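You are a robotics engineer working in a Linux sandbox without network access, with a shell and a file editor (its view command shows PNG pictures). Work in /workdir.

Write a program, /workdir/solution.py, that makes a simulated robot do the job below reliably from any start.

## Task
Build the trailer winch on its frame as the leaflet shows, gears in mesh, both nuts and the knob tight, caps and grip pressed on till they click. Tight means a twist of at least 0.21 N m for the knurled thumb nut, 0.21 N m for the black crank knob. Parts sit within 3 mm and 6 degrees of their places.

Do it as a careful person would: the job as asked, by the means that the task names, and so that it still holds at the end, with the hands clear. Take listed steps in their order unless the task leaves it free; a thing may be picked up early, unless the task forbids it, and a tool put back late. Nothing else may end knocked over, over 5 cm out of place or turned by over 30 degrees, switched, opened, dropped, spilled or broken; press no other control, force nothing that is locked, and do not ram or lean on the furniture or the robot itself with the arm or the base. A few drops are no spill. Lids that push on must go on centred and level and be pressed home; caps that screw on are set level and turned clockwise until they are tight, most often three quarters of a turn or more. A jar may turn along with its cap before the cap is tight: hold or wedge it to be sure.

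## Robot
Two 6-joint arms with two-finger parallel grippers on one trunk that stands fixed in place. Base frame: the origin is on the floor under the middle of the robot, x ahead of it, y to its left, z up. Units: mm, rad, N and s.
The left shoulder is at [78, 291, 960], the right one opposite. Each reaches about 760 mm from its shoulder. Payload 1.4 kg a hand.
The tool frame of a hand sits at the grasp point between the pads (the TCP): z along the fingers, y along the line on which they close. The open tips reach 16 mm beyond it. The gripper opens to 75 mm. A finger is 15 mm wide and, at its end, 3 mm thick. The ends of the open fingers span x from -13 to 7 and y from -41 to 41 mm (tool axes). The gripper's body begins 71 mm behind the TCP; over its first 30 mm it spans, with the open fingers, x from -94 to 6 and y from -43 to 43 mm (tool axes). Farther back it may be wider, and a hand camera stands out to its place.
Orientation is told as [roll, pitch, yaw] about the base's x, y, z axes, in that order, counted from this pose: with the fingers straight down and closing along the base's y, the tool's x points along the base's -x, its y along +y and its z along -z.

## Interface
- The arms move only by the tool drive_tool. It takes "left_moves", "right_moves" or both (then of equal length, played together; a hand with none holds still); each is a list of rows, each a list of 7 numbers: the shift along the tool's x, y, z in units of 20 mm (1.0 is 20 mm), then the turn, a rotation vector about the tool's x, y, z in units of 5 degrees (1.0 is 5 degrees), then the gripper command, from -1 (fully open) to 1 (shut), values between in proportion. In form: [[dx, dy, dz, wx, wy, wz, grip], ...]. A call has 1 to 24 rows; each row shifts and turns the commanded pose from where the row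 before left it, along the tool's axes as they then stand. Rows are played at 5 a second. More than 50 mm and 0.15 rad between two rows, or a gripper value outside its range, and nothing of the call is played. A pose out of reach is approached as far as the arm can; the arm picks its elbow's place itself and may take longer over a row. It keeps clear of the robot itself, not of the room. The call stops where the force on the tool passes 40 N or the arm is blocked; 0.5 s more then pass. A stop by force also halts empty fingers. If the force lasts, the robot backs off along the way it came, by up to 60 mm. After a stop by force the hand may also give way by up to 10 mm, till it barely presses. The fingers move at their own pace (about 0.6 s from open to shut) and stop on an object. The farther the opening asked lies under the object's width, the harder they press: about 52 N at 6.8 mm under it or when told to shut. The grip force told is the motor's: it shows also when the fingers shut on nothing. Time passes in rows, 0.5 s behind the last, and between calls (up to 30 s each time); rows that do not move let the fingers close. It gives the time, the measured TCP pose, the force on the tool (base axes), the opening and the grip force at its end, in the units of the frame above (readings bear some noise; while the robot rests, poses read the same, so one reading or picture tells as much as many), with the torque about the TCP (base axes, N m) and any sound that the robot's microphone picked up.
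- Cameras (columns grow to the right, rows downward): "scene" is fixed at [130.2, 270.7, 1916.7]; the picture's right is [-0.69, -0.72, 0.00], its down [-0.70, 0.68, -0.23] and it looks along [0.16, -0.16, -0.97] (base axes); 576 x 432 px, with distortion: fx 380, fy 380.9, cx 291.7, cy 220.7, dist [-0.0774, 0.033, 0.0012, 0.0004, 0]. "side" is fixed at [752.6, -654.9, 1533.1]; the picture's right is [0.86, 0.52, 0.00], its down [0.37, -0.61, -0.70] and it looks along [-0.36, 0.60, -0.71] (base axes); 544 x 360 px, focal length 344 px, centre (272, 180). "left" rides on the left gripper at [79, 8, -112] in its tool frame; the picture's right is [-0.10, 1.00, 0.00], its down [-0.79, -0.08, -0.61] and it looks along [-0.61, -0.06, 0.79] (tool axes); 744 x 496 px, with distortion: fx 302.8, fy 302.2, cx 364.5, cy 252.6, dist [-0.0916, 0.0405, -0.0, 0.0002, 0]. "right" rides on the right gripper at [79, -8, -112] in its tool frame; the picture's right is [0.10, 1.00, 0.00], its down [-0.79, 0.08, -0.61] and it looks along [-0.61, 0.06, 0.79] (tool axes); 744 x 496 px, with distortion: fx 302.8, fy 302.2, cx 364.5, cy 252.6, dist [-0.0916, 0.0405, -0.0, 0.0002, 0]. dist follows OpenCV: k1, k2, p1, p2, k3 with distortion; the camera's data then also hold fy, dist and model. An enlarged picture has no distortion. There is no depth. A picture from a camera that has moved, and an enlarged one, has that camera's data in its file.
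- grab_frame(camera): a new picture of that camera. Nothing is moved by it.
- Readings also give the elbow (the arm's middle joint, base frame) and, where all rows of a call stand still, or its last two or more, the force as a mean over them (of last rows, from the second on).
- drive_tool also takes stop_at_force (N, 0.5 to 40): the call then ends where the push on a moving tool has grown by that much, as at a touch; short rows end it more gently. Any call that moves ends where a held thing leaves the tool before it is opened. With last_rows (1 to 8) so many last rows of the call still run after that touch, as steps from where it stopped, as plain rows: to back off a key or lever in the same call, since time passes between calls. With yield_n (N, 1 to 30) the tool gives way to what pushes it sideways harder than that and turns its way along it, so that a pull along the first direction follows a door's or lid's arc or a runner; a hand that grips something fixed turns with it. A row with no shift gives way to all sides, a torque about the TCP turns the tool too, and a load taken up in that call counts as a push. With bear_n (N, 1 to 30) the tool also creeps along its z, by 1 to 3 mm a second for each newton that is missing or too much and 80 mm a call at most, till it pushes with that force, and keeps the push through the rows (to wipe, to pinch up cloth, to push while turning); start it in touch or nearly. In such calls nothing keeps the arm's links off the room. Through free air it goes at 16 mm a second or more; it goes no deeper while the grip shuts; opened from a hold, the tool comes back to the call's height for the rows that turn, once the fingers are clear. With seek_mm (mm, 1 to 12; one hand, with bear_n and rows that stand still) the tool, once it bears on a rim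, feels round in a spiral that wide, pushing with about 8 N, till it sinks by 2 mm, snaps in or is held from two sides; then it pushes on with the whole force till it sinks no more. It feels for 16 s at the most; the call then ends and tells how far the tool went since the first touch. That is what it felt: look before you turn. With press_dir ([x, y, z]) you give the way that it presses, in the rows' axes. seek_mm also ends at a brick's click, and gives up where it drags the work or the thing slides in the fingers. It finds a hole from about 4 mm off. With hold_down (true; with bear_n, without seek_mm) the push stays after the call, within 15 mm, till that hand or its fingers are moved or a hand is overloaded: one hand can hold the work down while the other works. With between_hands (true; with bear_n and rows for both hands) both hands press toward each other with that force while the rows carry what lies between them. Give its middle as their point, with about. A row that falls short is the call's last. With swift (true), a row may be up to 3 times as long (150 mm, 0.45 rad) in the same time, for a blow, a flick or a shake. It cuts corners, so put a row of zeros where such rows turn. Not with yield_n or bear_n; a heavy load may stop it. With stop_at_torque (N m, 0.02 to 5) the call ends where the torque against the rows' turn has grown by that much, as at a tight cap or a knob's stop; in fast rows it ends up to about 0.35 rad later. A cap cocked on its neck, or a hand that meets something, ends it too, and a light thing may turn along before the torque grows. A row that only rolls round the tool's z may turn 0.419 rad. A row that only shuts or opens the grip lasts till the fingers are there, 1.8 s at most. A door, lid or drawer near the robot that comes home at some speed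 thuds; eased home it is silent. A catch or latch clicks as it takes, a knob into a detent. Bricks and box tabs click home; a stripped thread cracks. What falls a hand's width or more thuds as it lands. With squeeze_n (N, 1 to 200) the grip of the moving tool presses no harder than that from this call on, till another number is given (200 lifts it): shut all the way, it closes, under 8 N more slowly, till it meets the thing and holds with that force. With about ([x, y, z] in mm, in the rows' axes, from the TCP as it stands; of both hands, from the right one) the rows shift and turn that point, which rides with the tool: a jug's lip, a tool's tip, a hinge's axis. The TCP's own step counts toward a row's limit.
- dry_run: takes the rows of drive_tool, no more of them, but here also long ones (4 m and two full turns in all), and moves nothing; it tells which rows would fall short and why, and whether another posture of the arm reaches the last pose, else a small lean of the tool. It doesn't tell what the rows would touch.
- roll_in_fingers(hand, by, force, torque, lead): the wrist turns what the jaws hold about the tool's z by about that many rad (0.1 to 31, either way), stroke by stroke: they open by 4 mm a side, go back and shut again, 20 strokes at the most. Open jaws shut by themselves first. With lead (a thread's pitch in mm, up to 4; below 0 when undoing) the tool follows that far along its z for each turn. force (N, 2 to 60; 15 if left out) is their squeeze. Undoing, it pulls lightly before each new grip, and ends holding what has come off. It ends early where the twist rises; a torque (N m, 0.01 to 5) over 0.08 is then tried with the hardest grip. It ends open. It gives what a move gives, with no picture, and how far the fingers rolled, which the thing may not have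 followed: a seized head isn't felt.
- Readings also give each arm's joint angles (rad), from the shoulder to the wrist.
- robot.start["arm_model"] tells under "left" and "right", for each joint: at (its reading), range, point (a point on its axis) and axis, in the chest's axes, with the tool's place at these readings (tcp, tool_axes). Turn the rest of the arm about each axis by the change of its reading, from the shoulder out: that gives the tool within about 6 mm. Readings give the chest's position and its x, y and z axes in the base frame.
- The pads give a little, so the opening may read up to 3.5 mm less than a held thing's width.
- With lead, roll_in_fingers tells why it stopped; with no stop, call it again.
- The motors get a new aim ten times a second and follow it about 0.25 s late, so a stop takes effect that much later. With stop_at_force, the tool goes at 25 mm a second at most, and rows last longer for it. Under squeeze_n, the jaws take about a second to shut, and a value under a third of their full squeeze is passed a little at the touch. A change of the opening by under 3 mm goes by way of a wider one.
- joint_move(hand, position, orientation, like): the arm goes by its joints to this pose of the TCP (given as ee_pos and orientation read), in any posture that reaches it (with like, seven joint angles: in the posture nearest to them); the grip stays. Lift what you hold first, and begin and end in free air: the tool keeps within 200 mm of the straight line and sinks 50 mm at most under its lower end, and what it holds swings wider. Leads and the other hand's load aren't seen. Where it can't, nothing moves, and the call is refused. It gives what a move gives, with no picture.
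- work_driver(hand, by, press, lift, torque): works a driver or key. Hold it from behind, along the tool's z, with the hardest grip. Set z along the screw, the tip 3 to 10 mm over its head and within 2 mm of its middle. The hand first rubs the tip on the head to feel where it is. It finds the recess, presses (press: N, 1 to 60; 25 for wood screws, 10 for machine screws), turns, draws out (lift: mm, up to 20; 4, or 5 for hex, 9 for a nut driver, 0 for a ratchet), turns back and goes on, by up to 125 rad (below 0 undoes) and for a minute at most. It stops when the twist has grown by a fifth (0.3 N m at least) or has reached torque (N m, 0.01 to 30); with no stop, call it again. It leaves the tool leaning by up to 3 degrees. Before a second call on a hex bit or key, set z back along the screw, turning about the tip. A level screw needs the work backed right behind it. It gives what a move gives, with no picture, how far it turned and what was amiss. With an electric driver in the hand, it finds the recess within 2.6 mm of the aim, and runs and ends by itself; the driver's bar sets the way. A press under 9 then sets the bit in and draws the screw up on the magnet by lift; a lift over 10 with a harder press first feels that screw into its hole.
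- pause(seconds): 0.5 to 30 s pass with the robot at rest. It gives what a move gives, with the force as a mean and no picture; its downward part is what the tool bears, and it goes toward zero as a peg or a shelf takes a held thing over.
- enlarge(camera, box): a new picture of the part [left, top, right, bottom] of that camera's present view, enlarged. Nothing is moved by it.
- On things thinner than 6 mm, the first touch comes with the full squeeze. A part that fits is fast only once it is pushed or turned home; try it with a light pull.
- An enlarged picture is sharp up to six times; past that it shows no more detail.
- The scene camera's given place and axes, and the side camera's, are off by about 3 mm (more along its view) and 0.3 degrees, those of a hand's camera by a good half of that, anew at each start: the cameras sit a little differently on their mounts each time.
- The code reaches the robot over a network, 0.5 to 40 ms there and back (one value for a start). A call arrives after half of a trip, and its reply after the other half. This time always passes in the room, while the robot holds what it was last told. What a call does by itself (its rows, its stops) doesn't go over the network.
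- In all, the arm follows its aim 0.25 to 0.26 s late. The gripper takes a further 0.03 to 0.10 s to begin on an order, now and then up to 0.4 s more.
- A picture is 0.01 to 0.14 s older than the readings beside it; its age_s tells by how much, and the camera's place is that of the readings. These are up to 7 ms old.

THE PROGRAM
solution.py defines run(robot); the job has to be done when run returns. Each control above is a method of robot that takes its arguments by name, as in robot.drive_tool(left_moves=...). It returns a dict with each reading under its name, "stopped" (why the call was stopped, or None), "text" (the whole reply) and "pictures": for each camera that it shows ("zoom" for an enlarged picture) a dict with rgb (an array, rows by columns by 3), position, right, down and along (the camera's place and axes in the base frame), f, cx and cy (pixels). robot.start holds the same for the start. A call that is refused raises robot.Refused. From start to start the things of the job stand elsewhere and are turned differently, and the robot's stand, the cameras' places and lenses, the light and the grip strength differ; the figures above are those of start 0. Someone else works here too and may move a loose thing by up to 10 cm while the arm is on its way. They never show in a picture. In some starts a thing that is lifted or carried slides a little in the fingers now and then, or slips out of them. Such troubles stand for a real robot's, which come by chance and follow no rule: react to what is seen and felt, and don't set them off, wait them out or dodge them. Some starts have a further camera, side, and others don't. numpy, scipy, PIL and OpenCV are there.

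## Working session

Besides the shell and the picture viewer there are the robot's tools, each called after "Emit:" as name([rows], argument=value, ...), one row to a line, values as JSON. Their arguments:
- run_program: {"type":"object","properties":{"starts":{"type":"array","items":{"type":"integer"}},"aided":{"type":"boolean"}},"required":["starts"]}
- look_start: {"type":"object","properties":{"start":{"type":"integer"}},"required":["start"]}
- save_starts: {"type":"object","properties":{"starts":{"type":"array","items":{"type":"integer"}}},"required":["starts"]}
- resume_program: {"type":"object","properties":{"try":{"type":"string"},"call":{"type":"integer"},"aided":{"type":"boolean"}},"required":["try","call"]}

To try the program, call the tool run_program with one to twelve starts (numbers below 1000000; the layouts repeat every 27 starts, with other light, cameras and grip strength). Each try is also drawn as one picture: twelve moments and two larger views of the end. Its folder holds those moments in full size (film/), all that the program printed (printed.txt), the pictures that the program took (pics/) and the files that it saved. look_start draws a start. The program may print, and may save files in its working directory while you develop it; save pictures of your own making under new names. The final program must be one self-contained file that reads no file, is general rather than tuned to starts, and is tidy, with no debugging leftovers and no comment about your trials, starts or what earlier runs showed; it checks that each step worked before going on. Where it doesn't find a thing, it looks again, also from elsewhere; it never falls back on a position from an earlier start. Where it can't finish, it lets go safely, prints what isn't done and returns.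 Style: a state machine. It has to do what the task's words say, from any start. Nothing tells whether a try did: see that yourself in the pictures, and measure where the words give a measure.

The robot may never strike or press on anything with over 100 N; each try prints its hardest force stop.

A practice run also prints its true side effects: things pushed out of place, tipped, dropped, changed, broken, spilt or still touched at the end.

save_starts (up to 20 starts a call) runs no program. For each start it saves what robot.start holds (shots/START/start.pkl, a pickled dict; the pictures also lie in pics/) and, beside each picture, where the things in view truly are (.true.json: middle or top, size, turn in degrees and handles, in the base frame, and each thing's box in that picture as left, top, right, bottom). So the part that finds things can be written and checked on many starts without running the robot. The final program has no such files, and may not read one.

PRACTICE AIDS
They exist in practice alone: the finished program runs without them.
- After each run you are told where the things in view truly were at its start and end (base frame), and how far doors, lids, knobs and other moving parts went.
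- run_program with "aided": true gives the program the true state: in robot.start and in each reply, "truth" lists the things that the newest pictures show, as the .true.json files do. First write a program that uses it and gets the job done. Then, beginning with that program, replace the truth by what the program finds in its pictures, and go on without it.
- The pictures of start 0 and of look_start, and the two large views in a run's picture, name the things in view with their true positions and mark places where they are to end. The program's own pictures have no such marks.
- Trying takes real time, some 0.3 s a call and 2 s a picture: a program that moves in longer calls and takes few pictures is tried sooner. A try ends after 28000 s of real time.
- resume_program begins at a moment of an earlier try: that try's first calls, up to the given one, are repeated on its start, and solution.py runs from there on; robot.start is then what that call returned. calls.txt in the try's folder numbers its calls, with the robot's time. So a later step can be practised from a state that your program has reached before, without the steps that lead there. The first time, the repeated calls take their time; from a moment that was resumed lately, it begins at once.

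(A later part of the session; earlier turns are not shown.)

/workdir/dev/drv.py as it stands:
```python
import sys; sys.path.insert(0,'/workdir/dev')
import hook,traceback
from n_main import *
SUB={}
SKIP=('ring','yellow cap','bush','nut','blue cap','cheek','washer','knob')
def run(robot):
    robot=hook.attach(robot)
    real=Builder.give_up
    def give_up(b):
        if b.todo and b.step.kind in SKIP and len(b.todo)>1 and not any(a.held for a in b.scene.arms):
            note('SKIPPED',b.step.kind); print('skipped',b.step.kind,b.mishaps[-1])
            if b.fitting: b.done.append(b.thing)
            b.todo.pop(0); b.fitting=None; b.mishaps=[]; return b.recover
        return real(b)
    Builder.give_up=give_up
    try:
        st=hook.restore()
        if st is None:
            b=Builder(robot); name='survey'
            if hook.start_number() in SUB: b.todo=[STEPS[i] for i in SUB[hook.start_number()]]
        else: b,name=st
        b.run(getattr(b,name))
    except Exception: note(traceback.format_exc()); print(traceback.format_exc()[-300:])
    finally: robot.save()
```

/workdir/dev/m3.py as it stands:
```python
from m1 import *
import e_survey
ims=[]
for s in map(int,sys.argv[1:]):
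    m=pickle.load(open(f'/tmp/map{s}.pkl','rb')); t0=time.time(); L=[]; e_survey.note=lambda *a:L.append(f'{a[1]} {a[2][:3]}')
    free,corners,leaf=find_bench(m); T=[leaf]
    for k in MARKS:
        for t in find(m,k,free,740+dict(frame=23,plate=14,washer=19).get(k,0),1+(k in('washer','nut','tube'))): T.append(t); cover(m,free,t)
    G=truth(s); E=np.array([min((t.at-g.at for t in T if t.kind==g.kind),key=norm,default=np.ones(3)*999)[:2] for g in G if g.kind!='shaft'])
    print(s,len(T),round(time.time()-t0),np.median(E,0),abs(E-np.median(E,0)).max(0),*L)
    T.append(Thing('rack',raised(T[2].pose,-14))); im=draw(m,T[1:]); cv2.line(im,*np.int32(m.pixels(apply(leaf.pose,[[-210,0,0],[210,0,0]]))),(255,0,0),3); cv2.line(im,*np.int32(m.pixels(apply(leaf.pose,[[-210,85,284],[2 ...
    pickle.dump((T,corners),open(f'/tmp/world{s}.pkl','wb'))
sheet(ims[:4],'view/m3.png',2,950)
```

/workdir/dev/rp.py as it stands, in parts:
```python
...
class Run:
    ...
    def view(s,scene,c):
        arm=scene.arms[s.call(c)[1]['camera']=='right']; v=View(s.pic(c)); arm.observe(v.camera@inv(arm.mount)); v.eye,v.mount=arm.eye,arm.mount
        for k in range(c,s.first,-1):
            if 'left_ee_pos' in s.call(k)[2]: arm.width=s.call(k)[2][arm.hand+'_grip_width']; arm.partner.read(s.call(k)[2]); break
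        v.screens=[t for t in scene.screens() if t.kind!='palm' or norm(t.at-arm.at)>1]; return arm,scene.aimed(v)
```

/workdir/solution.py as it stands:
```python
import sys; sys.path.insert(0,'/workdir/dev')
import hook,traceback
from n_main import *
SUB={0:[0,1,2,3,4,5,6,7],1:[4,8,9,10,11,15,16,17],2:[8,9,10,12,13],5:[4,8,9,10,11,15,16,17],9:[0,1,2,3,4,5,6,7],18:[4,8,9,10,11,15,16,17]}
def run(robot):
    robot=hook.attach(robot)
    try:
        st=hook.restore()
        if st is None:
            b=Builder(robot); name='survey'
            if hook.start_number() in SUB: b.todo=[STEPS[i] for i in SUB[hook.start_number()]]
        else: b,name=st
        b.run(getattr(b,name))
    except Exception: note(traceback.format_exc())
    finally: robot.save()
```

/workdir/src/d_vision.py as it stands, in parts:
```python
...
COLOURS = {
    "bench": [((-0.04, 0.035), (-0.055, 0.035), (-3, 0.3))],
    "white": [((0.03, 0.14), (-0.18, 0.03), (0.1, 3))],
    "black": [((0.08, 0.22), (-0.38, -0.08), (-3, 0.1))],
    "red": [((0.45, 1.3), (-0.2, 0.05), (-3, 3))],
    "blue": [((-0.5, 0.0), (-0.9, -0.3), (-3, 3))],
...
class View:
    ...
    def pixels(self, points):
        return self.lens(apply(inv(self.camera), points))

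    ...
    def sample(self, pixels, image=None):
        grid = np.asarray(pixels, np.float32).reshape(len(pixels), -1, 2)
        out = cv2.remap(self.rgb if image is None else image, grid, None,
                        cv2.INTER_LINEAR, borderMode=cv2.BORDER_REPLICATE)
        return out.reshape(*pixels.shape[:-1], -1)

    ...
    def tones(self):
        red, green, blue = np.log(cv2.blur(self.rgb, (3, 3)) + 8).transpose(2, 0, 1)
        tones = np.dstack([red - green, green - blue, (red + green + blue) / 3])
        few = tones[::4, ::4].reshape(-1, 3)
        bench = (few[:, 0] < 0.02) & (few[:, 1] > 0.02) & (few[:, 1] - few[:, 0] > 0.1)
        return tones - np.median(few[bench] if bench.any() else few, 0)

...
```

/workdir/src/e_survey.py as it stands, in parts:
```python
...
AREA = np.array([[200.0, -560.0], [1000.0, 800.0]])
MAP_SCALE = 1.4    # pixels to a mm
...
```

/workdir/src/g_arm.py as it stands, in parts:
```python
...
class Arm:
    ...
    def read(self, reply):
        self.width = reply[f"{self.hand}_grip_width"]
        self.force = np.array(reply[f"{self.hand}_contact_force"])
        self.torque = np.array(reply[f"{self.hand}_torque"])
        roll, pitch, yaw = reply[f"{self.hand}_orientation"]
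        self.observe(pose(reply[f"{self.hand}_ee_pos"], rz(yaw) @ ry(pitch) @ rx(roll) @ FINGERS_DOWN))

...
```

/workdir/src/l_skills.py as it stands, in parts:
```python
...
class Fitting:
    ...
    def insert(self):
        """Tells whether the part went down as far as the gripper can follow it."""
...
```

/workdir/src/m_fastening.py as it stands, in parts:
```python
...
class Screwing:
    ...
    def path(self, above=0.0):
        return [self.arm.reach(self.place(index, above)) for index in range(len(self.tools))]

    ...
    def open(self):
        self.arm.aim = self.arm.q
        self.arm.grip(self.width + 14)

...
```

```bash
cd /workdir; cat src/e_survey.py; cat src/j_plans.py
```

```text
from d_vision import *

# ------------------------------------------------------------------ survey

AREA = np.array([[200.0, -560.0], [1000.0, 800.0]])
MAP_SCALE = 1.4    # pixels to a mm
# A round mark on each kind of thing: its middle, the radii of its edges, a colour and its radius.
MARKS = {
    "frame": ((*BEARING, 0), [7.25], "white", 45),
    "plate": ((*BEARING, 4), [9.85], "white", 17),
    "drum": ((0, 0, 51), [10.7, 27], "blue", 19),
    "cheek": ((0, 0, 2), [40], "brass", 30),
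    "block": ((0, 0, 20), [], "wood", 21),
    "washer": ((0, 0, 2.5), [7.15, 16], "white", 11.5),
    "knob": ((0, 0, 16), [4.8, 8.4], "black", 11.5),
    "pawl": ((0, 0, 10), [4.55, 9], "red", 6.8),
    "bush": ((0, 0, 12.6), [7.3, 14], "bronze", 10.2),
    "nut": ((0, 0, 14), [5, 14.2], "brass", 9),
    "tube": ((0, 0, 70), [4.6, 9.5], "white", 7),
    "crank": ((0, 0, 10), [5.5], "white", 9),
    "ring": ((0, 0, 10), [8.5], "black", 12),
    "blue cap": ((0, 0, 13), [11.3], "blue", 6),
    "yellow cap": ((0, 0, 11), [8], "yellow", 4),
    "grip": ((0, 0, 64), [13.2], "black", 8),
}


def overhead_map(whole, tiles):
    """The enlarged tiles joined into one picture, as a camera looking straight down sees it."""
    eye = whole.camera[:3, 3]
    width, height = np.ptp(AREA, axis=0)[::-1] * MAP_SCALE
    row, column = np.mgrid[:int(height), :int(width)].astype(np.float32) + 0.5
    ground = np.dstack([AREA[1, 0] - row / MAP_SCALE, AREA[1, 1] - column / MAP_SCALE,
                        np.full(row.shape, BENCH_Z)])
    coarse = whole.sample(whole.pixels(ground))
    rgb = coarse.copy()
    for tile in tiles:
        at = tile.pixels(ground)
        inside = tile.inside(at, 1)
        if inside.any():
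            rgb[inside] = tile.sample(at)[inside]
            rgb[inside] *= np.median((coarse[inside] + 1) / (rgb[inside] + 1), 0)
    cy, cx = (AREA[1] - eye[:2]) * MAP_SCALE
    return View(dict(rgb=rgb, f=(eye[2] - BENCH_Z) * MAP_SCALE, cx=cx, cy=cy, position=eye,
                     right=(0, -1, 0), down=(-1, 0, 0), along=(0, 0, -1)))


def mark_strength(view, kind):
    """How much each pixel of the map looks like the middle of that kind's mark."""
    (_, _, z), radii, colour, colour_radius = MARKS[kind]
    scale = view.focal[0] / (view.camera[2, 3] - BENCH_Z - z)
    half = int(max(*radii, colour_radius, 0) * scale) + 3
    y, x = np.mgrid[-half:half + 1, -half:half + 1]

    def ring(radius):
        weight = np.exp(-(np.hypot(x, y) - radius * scale) ** 2)
        return weight / weight.sum()

    strength = 0.1
    if radii:
        rings, angle = np.mean([ring(r) for r in radii], 0), 2 * np.arctan2(y, x)
        strength += sum(cv2.filter2D(view.grain(0.8)[..., i], -1, rings * wave(angle))
                        for i, wave in enumerate((np.cos, np.sin)))
    tint = cv2.filter2D(view.likeness(view.tones, colour), -1, ring(colour_radius))
    return strength * (0.2 + tint ** 2)


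def best_yaw(view, thing, centre, others=(), yaws=None):
    """The thing's pose after that turn about an upright through `centre` which fits best."""
    if yaws is None:
        period = PERIODS.get(thing.kind, 0.01)
        yaws = np.arange(0, period, 1.5 / np.ptp(thing.shape.bounds[:, 0]))
    poses = [turned(thing.pose, centre, rot(thing.pose[:3, 2] * yaw)) for yaw in yaws]
    return max(poses, key=lambda p: view.backing(Thing(thing.kind, p), others, 1.3))


def find(view, kind, free, foot=BENCH_Z, count=1):
    """The things of that kind on the free part of the map, best first."""
    mark = np.array(MARKS[kind][0], float)
    strength = mark_strength(view, kind) * free
    found, best = [], strength.max()
    while len(found) < count + 3 and strength.max() > 0.5 * best:
        row, column = np.unravel_index(np.argmax(strength), strength.shape)
        share = strength[row, column] / best
        cv2.circle(strength, (column, row), int(12 * MAP_SCALE), 0, -1)
        centre = view.ground((column, row), foot + mark[2])
        thing = Thing(kind, best_yaw(view, Thing(kind, pose(centre - mark)), centre))
        fit = align(view, *view.edges_of([thing], gap=1.5)[:2], thing.pose,
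                    spread(2, 2, 0.01, 1e-4, 1e-4, 0.1), np.zeros(6))
        thing.correct(fit.step)
        found.append((share * fit.support * (0.3 + 0.7 * view.colour_match(thing)), thing))
    found.sort(key=lambda f: -f[0])
    note("find", kind, np.round([f[0] for f in found], 2))
    return [thing for merit, thing in found[:count] if merit > 0.2]


def cover(view, free, thing):
    """Takes what the thing hides off the free part of the map."""
    for x, y, radius, foot, top in thing.shape.rods:
        rim = circle(radius + 1, (x, y))
        corners = [(*p, z) for p in rim[::4] for z in (foot, top)]
        cv2.fillConvexPoly(free, hull_of(view, thing, corners), 0)
    for box in thing.shape.boxes:
        corners = list(itertools.product(*box.reshape(2, 3).T))
        cv2.fillConvexPoly(free, hull_of(view, thing, corners), 0)


def hull_of(view, thing, corners):
    return cv2.convexHull(np.rint(view.pixels(apply(thing.pose, corners))).astype(np.int32))


def outlines(mask, width):
    """The outlines of the mask's patches that are wider than that, the largest first."""
    kernel = cv2.getStructuringElement(cv2.MORPH_ELLIPSE, (int(width * MAP_SCALE) | 1,) * 2)
    mask = cv2.morphologyEx(mask.astype(np.uint8), cv2.MORPH_OPEN, kernel)
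    found, _ = cv2.findContours(mask, cv2.RETR_EXTERNAL, cv2.CHAIN_APPROX_NONE)
    return sorted(found, key=cv2.contourArea, reverse=True)


def find_bench(view):
    """The bench's top on the map, less the leaflet; its corners; and the leaflet."""
    green = view.likeness(view.tones, "bench") > 0.5
    rim = cv2.convexHull(outlines(green, 8)[0])
    free = cv2.fillConvexPoly(np.zeros(green.shape, np.uint8), rim, 1)
    sheet = max(outlines(free & ~green, 30)[:2], key=lambda o: -o[:, 0, 1].mean())
    cv2.fillPoly(free, [sheet], 0)
    points = view.ground(sheet[:, 0], BENCH_Z)
    chords = [(a, b) for a, b in zip(points[::10], np.roll(points, -300, 0)[::10])
              if unit(b - a)[1] < -0.8]
    on_line = max((np.abs((points - a) @ unit(np.cross(UP, b - a))) < 2 for a, b in chords),
                  key=np.sum)
    foot = points[on_line]
    left, right = foot[np.argmax(foot[:, 1])], foot[np.argmin(foot[:, 1])]
    leaflet = Thing("leaflet", upright(*(left + right) / 2, bearing(right - left)))
    corners = view.ground(cv2.boxPoints(cv2.minAreaRect(rim)), BENCH_Z)[:, :2]
    return free, corners, leaflet
from i_routes import *


# ------------------------------------------------------------------- plans

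@dataclass(frozen=True)
class Hold:
    """A way to take a part: where the fingertips go, its width there, and the hand's headings."""
    tips: tuple
    width: float
    headings: range = range(0, 360, 15)
    short: float = 0.0        # by how much the pads stay short of the part's middle
    makeshift: bool = False   # it only serves to bring the part nearer


HOLDS = {
    "washer": [Hold((0, 0, -4.5), 32)],
    "drum": [Hold((0, 0, 24), 54)],
    "cheek": [Hold((0, 0, 3.8), 25.7)],
    "shaft": [Hold((0, 0, 80), 14, range(0, 360, 12))],
    "ring": [Hold((0, 0, 2), 35, range(15, 360, 30))],
    "pawl": [Hold((0, 0, 2), 18, range(0, 360, 180)), Hold((-13, 0, 2), 44, range(90, 360, 180))],
    "yellow cap": [Hold((0, 0, 2.5), 16)],
    "tube": [Hold((0, 0, 48), 19)],
    "plate": [Hold((0, 0, -5), 48, range(0, 360, 180))],
    "bush": [Hold((0, 0, 4.5), 28)],
    "nut": [Hold((0, 0, 4), 30)],
    "blue cap": [Hold((0, 0, 3), 23)],
    "crank": [Hold((58, 0, 2), 23, range(0, 360, 180)), Hold((*CRANK_PIN, 20), 10, makeshift=True),
              Hold((*CRANK_PIN, 30), 10, short=3, makeshift=True)],
    "knob": [Hold((0, 0, 4), 33)],
    "grip": [Hold((0, 0, 42), 27)],
}
for small in ("cheek", "ring", "yellow cap", "bush", "nut", "blue cap", "knob"):
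    HOLDS[small] += [Hold(full.tips, full.width, short=3 + share * full.width, makeshift=True)
                     for full in HOLDS[small] for share in (0.1, 0.2, 0.3)]
TILTS = (-20, -10, 0, 10, 20, 30, 35, 40, 45, 49, 52, 57, 62)
WEIGHTS = dict(drum=4.7, cheek=1.0, shaft=1.7, tube=0.8, plate=2.5, crank=2.6, ring=0.5, nut=0.5)    # N
ELBOW_ROOM = 18.0    # how much wider than a part the fingers open to take it


@dataclass(eq=False)
class Grasp:
    arm: Arm
    hold: Hold
    tilt: float
    tool: np.ndarray    # the tool's pose on the part

    @property
    def opening(self):
        return min(self.hold.width + ELBOW_ROOM, FULL_OPENING)


@dataclass
class Move:
    """Take a part with this grasp and bring it to that pose."""
    grasp: Grasp
    target: np.ndarray
    cost: float
    final: bool


def tool_at(tips, heading, tilt, short=0.0):
    """The tool's pose with its lowest corner at that height and its pads on that upright."""
    axes = tool_axes(heading, tilt)
    offset = axes @ (np.clip(1 + 5 * tilt, -4, 6), 0, 16)
    offset[2] = min(axes[2] @ (x, 0, 16) for x in (-5, 7))
    return pose(tips - offset - rz(heading)[:, 0] * short, axes)


def grasps_of(scene, kind):
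    return [Grasp(arm, hold, tilt * DEG, tool_at(hold.tips, heading * DEG, tilt * DEG, hold.short))
            for arm in scene.arms for hold in HOLDS[kind] for heading in hold.headings
            for tilt in TILTS if tilt > 45 or not hold.short]


def strain(arm, *tools):
    """A cost that grows as the joints come near their limits at any of these poses."""
    cost = 0.0
    for tool in tools:
        q = arm.solve(tool)
        if q is None:
            return np.inf
        near = max(0.0, 1 - leeway(q) / 0.15) ** 2 + max(0.0, 1 - (q[2] - JOINT_LOW[2]) / 0.4) ** 2
        cost = max(cost, 3 * near + 0.15 * (q[4] ** 2 + 0.3 * q[5] ** 2))
    return cost


def room_for(tool, width, things):
    """How clear the gripper is of the bench and the things, but for what is under its very tips."""
    points = apply(tool, gripper_skin(width))
    tips = points[:len(FINGER_SKIN), 2].min()
    points[:-len(PALM_SKIN), 2] = np.maximum(points[:-len(PALM_SKIN), 2], tips + 4)
    return min(clearance(points, things, 15.0), points[-len(PALM_SKIN):, 2].min() - BENCH_Z + 5)


def crowding(room):
    return 8 / room - 8 / 15 if room > 1.5 else np.inf


def neighbours(scene, point, *left_out):
    return [t for t in scene.obstacles(*left_out) if t.shape.distance(apply(inv(t.pose), [point]))[0] < 220]


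def drop_height(tool, width, things, depth):
    """How far above its seat a part must be let go to keep the gripper clear; and the room there."""
    heights = np.linspace(depth, 0, int(depth / 9) + 3)
    lowest, least = np.inf, 15.0
    for height in heights:
        room = min(room_for(raised(tool, height), width + spare, things) for spare in (0, 7))
        if room < 3:
            break
        lowest, least = height, min(least, room)
    return lowest, least


def cost_table(poses, grasps, cost):
    """The cost of each grasp at each pose; tool poses that come up again are reckoned once."""
    known, table = {}, np.zeros((len(poses), len(grasps)))
    tools = np.array(poses)[:, None] @ np.array([grasp.tool for grasp in grasps])
    keys = tools.round(2) + 0.0
    for i, j in np.ndindex(table.shape):
        key = grasps[j].arm, keys[i, j].tobytes()
        if key not in known:
            known[key] = cost(grasps[j], tools[i, j])
        table[i, j] = known[key]
    return table


def free_spots(scene, thing, toward):
    """Poses on the open bench at which to set the thing down on its way to that point."""
    others = scene.obstacles(thing)
    grid = np.mgrid[260:640:20, -460:560:20, BENCH_Z + 5:BENCH_Z + 6].reshape(3, -1).T
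    rim = scene.corners.astype(np.float32)
    room = np.min([t.shape.distance(apply(inv(t.pose), grid)) for t in others]
                  + [[cv2.pointPolygonTest(rim, point[:2], True) for point in grid]], 0)
    feet = [min((arm.foot[:2, 3] for arm in scene.arms), key=lambda foot: norm(foot - end[:2]))
            for end in (thing.at, toward)]
    both = [arm.foot[:2, 3] for arm in scene.arms]
    tips, poses = np.multiply(HOLDS[thing.kind][0].tips, (1, 1, 0)), []
    merits = [np.minimum(room, 65) - 0.15 * np.maximum(cdist(grid[:, :2], pair).max(1), 400)
              for pair in (feet, both)]
    for merit in merits * 4:
        spot = grid[np.argmax(np.where(room > 30, merit, -np.inf))]
        room[norm(grid - spot) < 65] = 0
        for yaw in np.arange(0, 360, 15) * DEG:
            place = upright(*spot[:2], BENCH_Z, yaw) @ pose(-tips)
            points = apply(place, part_skin(thing.kind))
            if clearance(points, others, 16) > 15 and all(
                    cv2.pointPolygonTest(rim, point[:2], True) > 15 for point in points[::5]):
                poses.append(place)
    return poses


def plan_move(scene, thing, seats, depth, drop_cost, tilt_cost, seat_costs=0.0):
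    """The best way to bring the thing to one of its seats, or on its way there."""
    grasps = grasps_of(scene, thing.kind)
    tilts = np.array([grasp.tilt for grasp in grasps]) ** 2
    around = functools.cache(lambda x, y: neighbours(scene, (x, y, BENCH_Z + 30), thing))

    def standing(grasp, tool):
        cost = strain(grasp.arm, tool)
        if cost == np.inf:
            return cost
        things = around(*tool[:2, 3] // 40 * 40 + 20)
        room = min(room_for(raised(tool, h), grasp.opening, things) for h in (0, 30))
        return cost + crowding(room) + 0.7 * grasp.hold.makeshift + (grasp.hold.short / 6) ** 2

    def seated(grasp, tool):
        cost = np.inf if grasp.hold.makeshift else strain(grasp.arm, raised(tool, depth + 8), tool)
        if cost == np.inf:
            return cost
        drop, room = drop_height(tool, grasp.hold.width, around(*seats[0][:2, 3]), depth)
        return cost + drop * drop_cost + 0.5 * crowding(room) if drop < depth else np.inf

    take = cost_table([thing.pose], grasps, standing)[0]
    put = cost_table(seats, grasps, seated) + tilt_cost * tilts + np.reshape(seat_costs, (-1, 1))
    seat, best = np.unravel_index(np.argmin(take + put), put.shape)
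    move = Move(grasps[best], seats[seat], (take + put).min(), True)
    note("plan", thing.kind, "take %.1f put %.1f direct %.1f" % (take.min(), put.min(), move.cost))
    detour = 2.5
    if move.cost > take.min() + put.min() + detour + 0.5 and thing.kind not in FOOT_HEIGHTS:
        spots = free_spots(scene, thing, seats[0][:3, 3])
        there = cost_table(spots, grasps, standing)
        total = take + 0.5 * tilts + there + (there + put.min(0)).min(1)[:, None] + detour
        spot, best = np.unravel_index(np.argmin(total), total.shape)
        if total.min() < move.cost:
            move = Move(grasps[best], spots[spot], total.min(), False)
    note("  ->", move.grasp.arm.hand, "tilt %.0f cost %.1f" % (move.grasp.tilt / DEG, move.cost), move.final,
         "heading %.0f %.0f" % tuple(bearing(-(p @ move.grasp.tool)[:, 0]) / DEG for p in (thing.pose, move.target)),
         thing.at, move.target[:3, 3])
    return move


def vantage(scene, arm, points, screens, keep_off, other_eye=None):
    """A way to where the arm sees these points well, across the other eye's line."""
    centre = points.mean(0)
    things = scene.obstacles()
    screens = [t for t in screens if norm(t.at - centre) < 260]
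    cloud = gripper_skin(FULL_OPENING)[::4]

    def promise(q):
        sight = centre - (arm.frames(q)[-1] @ arm.mount)[:3, 3]
        across = 1 if other_eye is None else norm(np.cross(unit(sight), unit(centre - other_eye)))
        return across / (norm(sight) + 150)

    def share(q):
        frames = arm.frames(q)
        camera, gripper = frames[-1] @ arm.mount, apply(frames[-1], cloud)
        if (gap_between(swept(arm, [q]), keep_off) < ARMS_APART + 10 or gripper[:, 2].min() < BENCH_Z + 35
                or clearance(gripper, things) < 25
                or not arm.lens.inside(arm.lens.lens(apply(inv(camera), centre)), 40)):
            return 0.0
        hidden = [t.shape.hides(apply(inv(t.pose), points), apply(inv(t.pose), camera[:3, 3]), 0)
                  for t in screens + arm.gripper(frames[-1], FULL_OPENING)[:2]]
        return (1 - np.any(hidden, 0).mean()) ** 2

    options, straight = [], bearing(centre - arm.foot[:3, 3])
    for turn, dip, distance, off_axis in itertools.product(
            np.arange(-75, 76, 15) * DEG, np.array([15, 27, 42]) * DEG,
            (190, 240, 300, 370, 450, 550), np.array([15, 45]) * DEG):
        axes = tool_axes(straight + turn, np.pi / 2 - dip - off_axis)
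        eye = centre - distance * (rz(straight + turn) @ ry(dip))[:, 0]
        options.append(arm.solve(pose(eye - axes @ arm.mount[:3, 3], axes)))
    best, merit = None, 1.25 * promise(arm.q) * share(arm.q)
    for q in sorted((q for q in options if q is not None and leeway(q) > 0.12), key=promise, reverse=True):
        if promise(q) <= merit:
            break
        value = promise(q) * share(q)
        if value > 1.03 * merit:
            path = plan_route(scene, arm, q)
            if gap_between(swept(arm, path), partner_balls(arm)) > ARMS_APART and arm.allows(path):
                best, merit = path, value
    note("  vantage", arm.hand, "moves" if best is not None else "stays", "%.2f" % (merit * 400))
    return best
```

```bash
cd /workdir; for d in runs/022_* runs/021_* runs/020_*; do f=$(ls -tr $d/ck/*.json | head -1); l=$(ls -tr $d/ck/*.json | tail -1); echo $d $(stat -c %y $f | cut -c12-19) $(stat -c %y $l | cut -c12-19) $(cat $l | cut -c1-20) $(ls $d/ov | wc -l); done; cmp dev/drv.py solution.py; df -h /workdir | tail -1; free -m | head -2
```

```text
runs/022_start0 16:45:23 16:58:26 [379, 590.3, [331.2, 78
runs/022_start1 16:45:21 17:25:24 [855, 1272.5, [469.3 123
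runs/022_start18 16:45:22 17:02:04 [507, 793.9, [72.0, 76
runs/022_start2 16:45:54 17:57:52 [2757, 3414.0, [424. 340
runs/022_start5 16:45:54 16:58:46 [419, 557.0, [79.0, 63
runs/022_start9 16:45:21 16:57:52 [371, 557.7, [406.0, 73
runs/021_start2 0
runs/020_start2 0
dev/drv.py solution.py differ: byte 95, line 4
/dev/vda        252G  7.5G   74G  10% /
               total        used        free      shared  buff/cache   available
Mem:            3984         307        3743          13         117        3677ls: cannot access 'runs/021_start2/ck/*.json': No such file or directory
ls: cannot access 'runs/021_start2/ck/*.json': No such file or directory
stat: missing operand
Try 'stat --help' for more information.
stat: missing operand
Try 'stat --help' for more information.
ls: cannot access 'runs/021_start2/ov': No such file or directory
ls: cannot access 'runs/020_start2/ck/*.json': No such file or directory
ls: cannot access 'runs/020_start2/ck/*.json': No such file or directory
stat: missing operand
Try 'stat --help' for more information.
stat: missing operand
Try 'stat --help' for more information.
ls: cannot access 'runs/020_start2/ov': No such file or directory
```

```bash
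cd /workdir; cp dev/drv.py solution.py; cat dev/m1.py; cd dev; python3 - <<'E'
import subprocess,resource
subprocess.run('python3 m1.py 2',shell=True); print(resource.getrusage(resource.RUSAGE_CHILDREN).ru_maxrss/1e3)
subprocess.run('python3 m3.py 2 >/dev/null',shell=True); print(resource.getrusage(resource.RUSAGE_CHILDREN).ru_maxrss/1e3)
E
cat ../src/d_vision.py
```

```text
from shp import *
from e_survey import *
import time
def pics(d): 
    S=sorted(glob.glob(d+'/pics/*scene.png'))[1]; w=View(load(S)); Z=[]
    for z in sorted(glob.glob(d+'/pics/*zoom.png'))[:22]:
        v=View(load(z))
        if norm(v.camera[:3,3]-w.camera[:3,3])>20: break
        Z.append(v)
    return w,Z
if __name__=='__main__':
  ims=[]
  for s in (2,5,8,9,12,14,18,19,25):
    t=time.time(); m=overhead_map(*pics(f'runs/011_start{s}')); print(time.time()-t); ims.append(np.clip(m.rgb[:,:,::-1],0,255).astype(np.uint8)); pickle.dump(m,open(f'/tmp/map{s}.pkl','wb'))
  sheet(ims,'view/m1.png',3,700)
85.168
309.776
from c_parts import *


# ------------------------------------------------------------------ vision

# Ranges of log(red / green), log(green / blue) and log(brightness), less the bench's.
GLARE = ((0.02, 0.22), (-0.13, 0.45), (0.55, 3))
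COLOURS = {
    "bench": [((-0.04, 0.035), (-0.055, 0.035), (-3, 0.3))],
    "white": [((0.03, 0.14), (-0.18, 0.03), (0.1, 3))],
    "black": [((0.08, 0.22), (-0.38, -0.08), (-3, 0.1))],
    "red": [((0.45, 1.3), (-0.2, 0.05), (-3, 3))],
    "blue": [((-0.5, 0.0), (-0.9, -0.3), (-3, 3))],
    "yellow": [((0.1, 0.33), (0.45, 1.1), (-3, 3))],
    "wood": [((0.2, 0.33), (0.12, 0.26), (-3, 3))],
    "brass": [((0.05, 0.31), (0.24, 0.55), (-3, 3)), GLARE],
    "bronze": [((0.25, 0.55), (0.08, 0.45), (-3, 3)), GLARE],
}


class View:
    """A picture with its lens, and the pose that its camera is believed to have."""

    def __init__(self, picture):
        self.rgb = np.asarray(picture["rgb"], np.float32)
        self.size = np.array(self.rgb.shape[1::-1])
        self.focal = np.array([picture["f"], picture.get("fy", picture["f"])])
        self.centre = np.array([picture["cx"], picture["cy"]]) - 0.5
        self.dist = np.array(picture.get("dist", np.zeros(5)), float)
        u, _, v = np.linalg.svd(np.array([picture[k] for k in ("right", "down", "along")]).T)
        self.camera = pose(picture["position"], u @ v)
        self._grain = {}

    def shrink(self, share):
        size = np.rint(self.size * min(share, 1)).astype(int)
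        self.rgb = cv2.resize(self.rgb, size, interpolation=cv2.INTER_AREA)
        self.focal = self.focal * size / self.size
        self.centre = (self.centre + 0.5) * size / self.size - 0.5
        self.size = size

    def pixels(self, points):
        return self.lens(apply(inv(self.camera), points))

    def lens(self, local):
        xy = local[..., :2] / np.maximum(local[..., 2:], 1.0)
        if self.dist.any():
            k1, k2, p1, p2, k3 = self.dist
            x, y = xy[..., 0], xy[..., 1]
            r2 = np.minimum(x * x + y * y, 9)
            gain = 1 + r2 * (k1 + r2 * (k2 + r2 * k3))
            xy = np.stack([x * gain + 2 * p1 * x * y + p2 * (r2 + 2 * x * x),
                           y * gain + p1 * (r2 + 2 * y * y) + 2 * p2 * x * y], -1)
        return xy * self.focal + self.centre

    def ground(self, pixels, z):
        """Where the rays through these pixels of an undistorted picture reach that height."""
        xy = (np.asarray(pixels, float) - self.centre) / self.focal
        rays = np.concatenate([xy, np.ones_like(xy[..., :1])], -1) @ self.camera[:3, :3].T
        return self.camera[:3, 3] + rays * (z - self.camera[2, 3]) / rays[..., 2:]

    def inside(self, pixels, margin=4):
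        return np.all((pixels >= margin) & (pixels <= self.size - 1 - margin), -1)

    def sample(self, pixels, image=None):
        grid = np.asarray(pixels, np.float32).reshape(len(pixels), -1, 2)
        out = cv2.remap(self.rgb if image is None else image, grid, None,
                        cv2.INTER_LINEAR, borderMode=cv2.BORDER_REPLICATE)
        return out.reshape(*pixels.shape[:-1], -1)

    def tones(self):
        red, green, blue = np.log(cv2.blur(self.rgb, (3, 3)) + 8).transpose(2, 0, 1)
        tones = np.dstack([red - green, green - blue, (red + green + blue) / 3])
        few = tones[::4, ::4].reshape(-1, 3)
        bench = (few[:, 0] < 0.02) & (few[:, 1] > 0.02) & (few[:, 1] - few[:, 0] > 0.1)
        return tones - np.median(few[bench] if bench.any() else few, 0)

    @staticmethod
    def likeness(tones, colour):
        """How much these tones are of that colour, from 0 to 1."""
        boxes = np.array(COLOURS[colour], np.float32).transpose(0, 2, 1)
        beyond = [np.maximum(low - tones, tones - high).max(-1) for low, high in boxes]
        return np.clip(1 - np.min(beyond, 0) / 0.03, 0, 1)

    def colour_match(self, thing):
        return np.mean([
            self.likeness(self.sample(self.pixels(apply(thing.pose, points)), self.tones),
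                          colour).mean() for colour, points in thing.shape.patches] or [1])

    def edge_field(self):
        """Sharp edges at each pixel, as cos and sin of the doubled angle; shadows are soft."""
        soft = cv2.GaussianBlur(self.rgb, (0, 0), 0.9)
        gx = cv2.Sobel(soft, -1, 1, 0, scale=0.125)
        gy = cv2.Sobel(soft, -1, 0, 1, scale=0.125)
        field = np.dstack([np.sum(gx * gx - gy * gy, 2), np.sum(2 * gx * gy, 2)])
        sharp = sum(np.sum(g * (g - 1.15 * cv2.GaussianBlur(g, (0, 0), 2.5)), 2) for g in (gx, gy))
        sharp = np.maximum(sharp, 0)
        peak = cv2.dilate(sharp, np.ones((3, 3), np.uint8))
        return unit(field) * (sharp / (peak + 12.0))[..., None]

    def grain(self, blur):
        if blur not in self._grain:
            self._grain[blur] = cv2.GaussianBlur(self.edge_field, (0, 0), blur) * (0.6 + 0.7 * blur)
        return self._grain[blur]

    def edges_of(self, things, others=(), gap=3.0):
        """The things' edges that show in this picture: points, directions and owners."""
        eye = self.camera[:3, 3]
        found = [(np.zeros((0, 3)), np.zeros((0, 3)), np.zeros(0, int))]
        for index, thing in enumerate(things):
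            points, ways = thing.shape.edges_from(apply(inv(thing.pose), eye))
            points, ways = apply(thing.pose, points), ways @ thing.pose[:3, :3].T
            at = self.pixels(points)
            keep = self.inside(at) & ((points - eye) @ self.camera[:3, 2] > 25)
            run = norm(self.pixels(points + ways * thing.shape.spacing) - at) * keep
            keep &= np.diff(np.floor(np.cumsum(run) / gap), prepend=0) > 0
            found.append((points[keep], ways[keep], np.full(keep.sum(), index)))
        points, ways, owner = (np.concatenate(part) for part in zip(*found))
        for index, thing in enumerate([*things, *(t for t in others if t not in things)]):
            back = inv(thing.pose)
            keep = ~thing.shape.hides(apply(back, points), apply(back, eye), -0.3)
            points, ways, owner = points[keep], ways[keep], owner[keep]
        return points, ways, owner

    def normals(self, points, ways):
        at = self.pixels(points)
        along = unit(self.pixels(points + ways * 0.2) - at)
        return at, along[..., ::-1] * (1, -1)

    def support(self, points, ways, blur=0.8):
        """How well the picture bears out each edge point, from -1 to 1."""
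        at, n = self.normals(points, ways)
        field = self.sample(at, self.grain(blur))
        agree = field[..., 0] * (n[..., 0] ** 2 - n[..., 1] ** 2) + field[..., 1] * 2 * n.prod(-1)
        return np.minimum(agree, 1) * self.inside(at, 1)

    def backing(self, thing, others=(), blur=0.8):
        points, ways, _ = self.edges_of([thing], others)
        return self.support(points, ways, blur).mean() if len(points) > 8 else 0.0

    def crossings(self, at, normal, reach):
        """Offset of the likeliest edge across each point, and how sure that is."""
        steps = np.arange(-reach - 2, reach + 2.1, 0.5)
        line = at[:, None] + normal[:, None] * steps[:, None]
        along = normal[:, None, ::-1] * (1, -1)
        profile = sum(self.sample(line + along * k) for k in (-1.2, 0, 1.2)) / 3
        slope = norm(profile[:, 3:] - profile[:, :-3])
        left, middle, right = slope[:, :-2], slope[:, 1:-1], slope[:, 2:]
        bend = np.minimum(left - 2 * middle + right, -1e-3)
        offset = steps[2:-3] + 0.25 + np.clip(0.25 * (left - right) / bend, -0.25, 0.25)
        merit = np.where((middle >= left) & (middle > right), middle, 0)
        choice = np.argmax(merit ** 0.7 * np.exp(-1.2 * (offset / reach) ** 2), 1)
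        rows = np.arange(len(at))
        strength = merit[rows, choice]
        return offset[rows, choice], strength ** 2 / (strength ** 2 + 14.0 ** 2)


@dataclass
class Fit:
    step: np.ndarray      # moves the edges, in the pivot's axes, onto the picture's
    spread: np.ndarray    # the covariance that is left
    support: float


def edge_slopes(view, points, ways, pivot):
    """How many pixels each edge point moves across its edge with a motion about the pivot."""
    at, normal = view.normals(points, ways)
    probes = np.diag([0.01] * 3 + [1e-4] * 3)
    return np.stack([np.sum((view.pixels(apply(pivot @ nudge(d) @ inv(pivot), points)) - at)
                            * normal, 1) / d.max() for d in probes], 1)


def search(view, points, ways, pivot, doubt):
    """The motion about the pivot, within the doubt, that lays the edges best on the picture."""
    thin = np.s_[::len(points) // 200 + 1]
    points, ways = points[thin], ways[thin]
    root = np.linalg.cholesky(doubt)
    _, sizes, modes = np.linalg.svd(edge_slopes(view, points, ways, pivot) @ root, False)
    sizes = np.maximum(sizes / np.sqrt(len(points)), 1e-6)
    stride = 1.2
    while np.prod(2 * np.rint(3 * sizes / stride) + 1) > 5000:
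        stride *= 1.2
    counts = np.rint(3 * sizes / stride)
    tries = np.array(list(itertools.product(*(np.arange(-n, n + 1) for n in counts))))
    tries = tries * stride / sizes
    local, local_ways = apply(inv(pivot), points), ways @ pivot[:3, :3]
    while True:
        steps = tries @ modes @ root.T
        axes = (pivot[:3, :3] @ Rotation.from_rotvec(steps[:, 3:]).as_matrix()).transpose(0, 2, 1)
        support = view.support(local @ axes + apply(pivot, steps[:, None, :3]),
                               local_ways @ axes, max(round(0.7 * stride), 0.8)).mean(1)
        order = np.argsort(0.003 * np.sum(tries ** 2, 1) - support)[:40]
        if stride < 1.3:
            return steps[order[0]]
        stride /= 2
        splits = [(-1, 1) if size > stride / 4 else (0,) for size in sizes]
        offsets = np.array(list(itertools.product(*splits))) * stride / sizes / 2
        tries = (tries[order, None] + offsets).reshape(-1, 6)


def align(view, points, ways, pivot, doubt, step, reaches=(4, 3, 2, 2)):
    """Refines a motion about the pivot that moves the edges, as one body, onto the picture's."""
    prior = np.linalg.inv(doubt)

    def moved():
        motion = pivot @ nudge(step) @ inv(pivot)
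        return apply(motion, points), ways @ motion[:3, :3].T

    for reach in reaches:
        at, normal = view.normals(*moved())
        offset, sure = view.crossings(at, normal, reach)
        sure = sure * view.inside(at, 2)
        slopes = edge_slopes(view, *moved(), pivot @ pose(step[:3]))
        change = np.zeros(6)
        for scale in (0.6, 0.35, 0.25, 0.25):
            rest = (offset - slopes @ change) / (scale * reach)
            weighted = slopes.T * sure / (1 + rest ** 2 / 2) ** 2
            information = weighted @ slopes + prior
            change = np.linalg.solve(information, weighted @ offset - prior @ step)
        step = step + change
    return Fit(step, np.linalg.inv(information), float(view.support(*moved()).mean()))Traceback (most recent call last):
  File "/workdir/dev/m1.py", line 14, in <module>
    t=time.time(); m=overhead_map(*pics(f'runs/011_start{s}')); print(time.time()-t); ims.append(np.clip(m.rgb[:,:,::-1],0,255).astype(np.uint8)); pickle.dump(m,open(f'/tmp/map{s}.pkl','wb'))
                                   ~~~~^^^^^^^^^^^^^^^^^^^^^^
  File "/workdir/dev/m1.py", line 5, in pics
    S=sorted(glob.glob(d+'/pics/*scene.png'))[1]; w=View(load(S)); Z=[]
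      ~~~~~~~~~~~~~~~~~~~~~~~~~~~~~~~~~~~~~~~^^^
IndexError: list index out of range
```

```bash
cd /workdir; cat dev/ed.py; python3 - <<'E'
import sys; sys.path.insert(0,'dev')
def sub(f,a,b):
    s=open(f).read(); assert s.count(a)==1,(f,a,s.count(a)); open(f,'w').write(s.replace(a,b))
sub('src/e_survey.py','''    width, height = np.ptp(AREA, axis=0)[::-1] * MAP_SCALE
    row, column = np.mgrid[:int(height), :int(width)].astype(np.float32) + 0.5
    ground = np.dstack([AREA[1, 0] - row / MAP_SCALE, AREA[1, 1] - column / MAP_SCALE,
                        np.full(row.shape, BENCH_Z)])
    coarse = whole.sample(whole.pixels(ground))
    rgb = coarse.copy()
    for tile in tiles:
        at = tile.pixels(ground)
        inside = tile.inside(at, 1)
''','''    height, width = np.rint(np.ptp(AREA, axis=0) * MAP_SCALE).astype(int)
    row, column = np.mgrid[4:height:8, 4:width:8] / MAP_SCALE
    ground = np.dstack([AREA[1, 0] - row, AREA[1, 1] - column, np.full(row.shape, BENCH_Z)])

    def pixels_in(view):
        return cv2.resize(view.pixels(ground).astype(np.float32), (width, height))

    coarse = whole.sample(pixels_in(whole))
    rgb = coarse.copy()
    for tile in tiles:
        at = pixels_in(tile)
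        inside = tile.inside(at, 1)
''')
sub('src/d_vision.py','''        boxes = np.array(COLOURS[colour], np.float32).transpose(0, 2, 1)
        beyond = [np.maximum(low - tones, tones - high).max(-1) for low, high in boxes]
''','''        beyond = [functools.reduce(np.maximum, (np.maximum(low - tones[..., i], tones[..., i] - high)
                                                for i, (low, high) in enumerate(box)))
                  for box in COLOURS[colour]]
''')
sub('src/d_vision.py','''        soft = cv2.GaussianBlur(self.rgb, (0, 0), 0.9)
        gx = cv2.Sobel(soft, -1, 1, 0, scale=0.125)
        gy = cv2.Sobel(soft, -1, 0, 1, scale=0.125)
        field = np.dstack([np.sum(gx * gx - gy * gy, 2), np.sum(2 * gx * gy, 2)])
        sharp = sum(np.sum(g * (g - 1.15 * cv2.GaussianBlur(g, (0, 0), 2.5)), 2) for g in (gx, gy))
        sharp = np.maximum(sharp, 0)
''','''        field = sharp = 0
        for channel in cv2.split(cv2.GaussianBlur(self.rgb, (0, 0), 0.9)):
            gx, gy = (cv2.Sobel(channel, -1, *order, scale=0.125) for order in ((1, 0), (0, 1)))
            field += np.dstack([gx * gx - gy * gy, 2 * gx * gy])
            sharp += sum(g * (g - 1.15 * cv2.GaussianBlur(g, (0, 0), 2.5)) for g in (gx, gy))
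        sharp = np.maximum(sharp, 0)
''')
E
python3 - <<'E'
import subprocess,resource
subprocess.run('python3 dev/m1.py',shell=True); print(resource.getrusage(resource.RUSAGE_CHILDREN).ru_maxrss/1e3)
E
cd dev; python3 - <<'E'
import subprocess,resource
subprocess.run('python3 m3.py 2',shell=True); print(resource.getrusage(resource.RUSAGE_CHILDREN).ru_maxrss/1e3)
E
```

```text
def sub(p,*pairs):
    p='/workdir/'+p; s=open(p).read()
    for a,b in pairs:
        assert a in s,(p,a)
        s=s.replace(a,b)
    open(p,'w').write(s)
def cut(p,a,b,new):
    p='/workdir/'+p; s=open(p).read(); i=s.index(a); j=s.index(b,i) if b else len(s)
    open(p,'w').write(s[:i]+new+s[j:])
1.3283848762512207
1.3550703525543213
1.3182156085968018
1.2077653408050537
1.1844961643218994
1.2298099994659424
1.2895524501800537
1.5148684978485107
1.664348840713501
338.464
2 20 19 [-6.52  3.88] [1.31 1.27] frame [0.63 0.43 0.04] plate [0.66] drum [0.49] cheek [0.54] block [0.55 0.06 0.05] washer [0.64 0.63] knob [0.58 0.1 ] pawl [0.57] bush [0.66 0.38 0.37] nut [0.62 0.57 0.2 ] tube [0.49 0.49 0.14] crank [0.57 0.25] ring [0.37] blue cap [0.7] yellow cap [0.58] grip [0.51 0.1 ]
276.4
```

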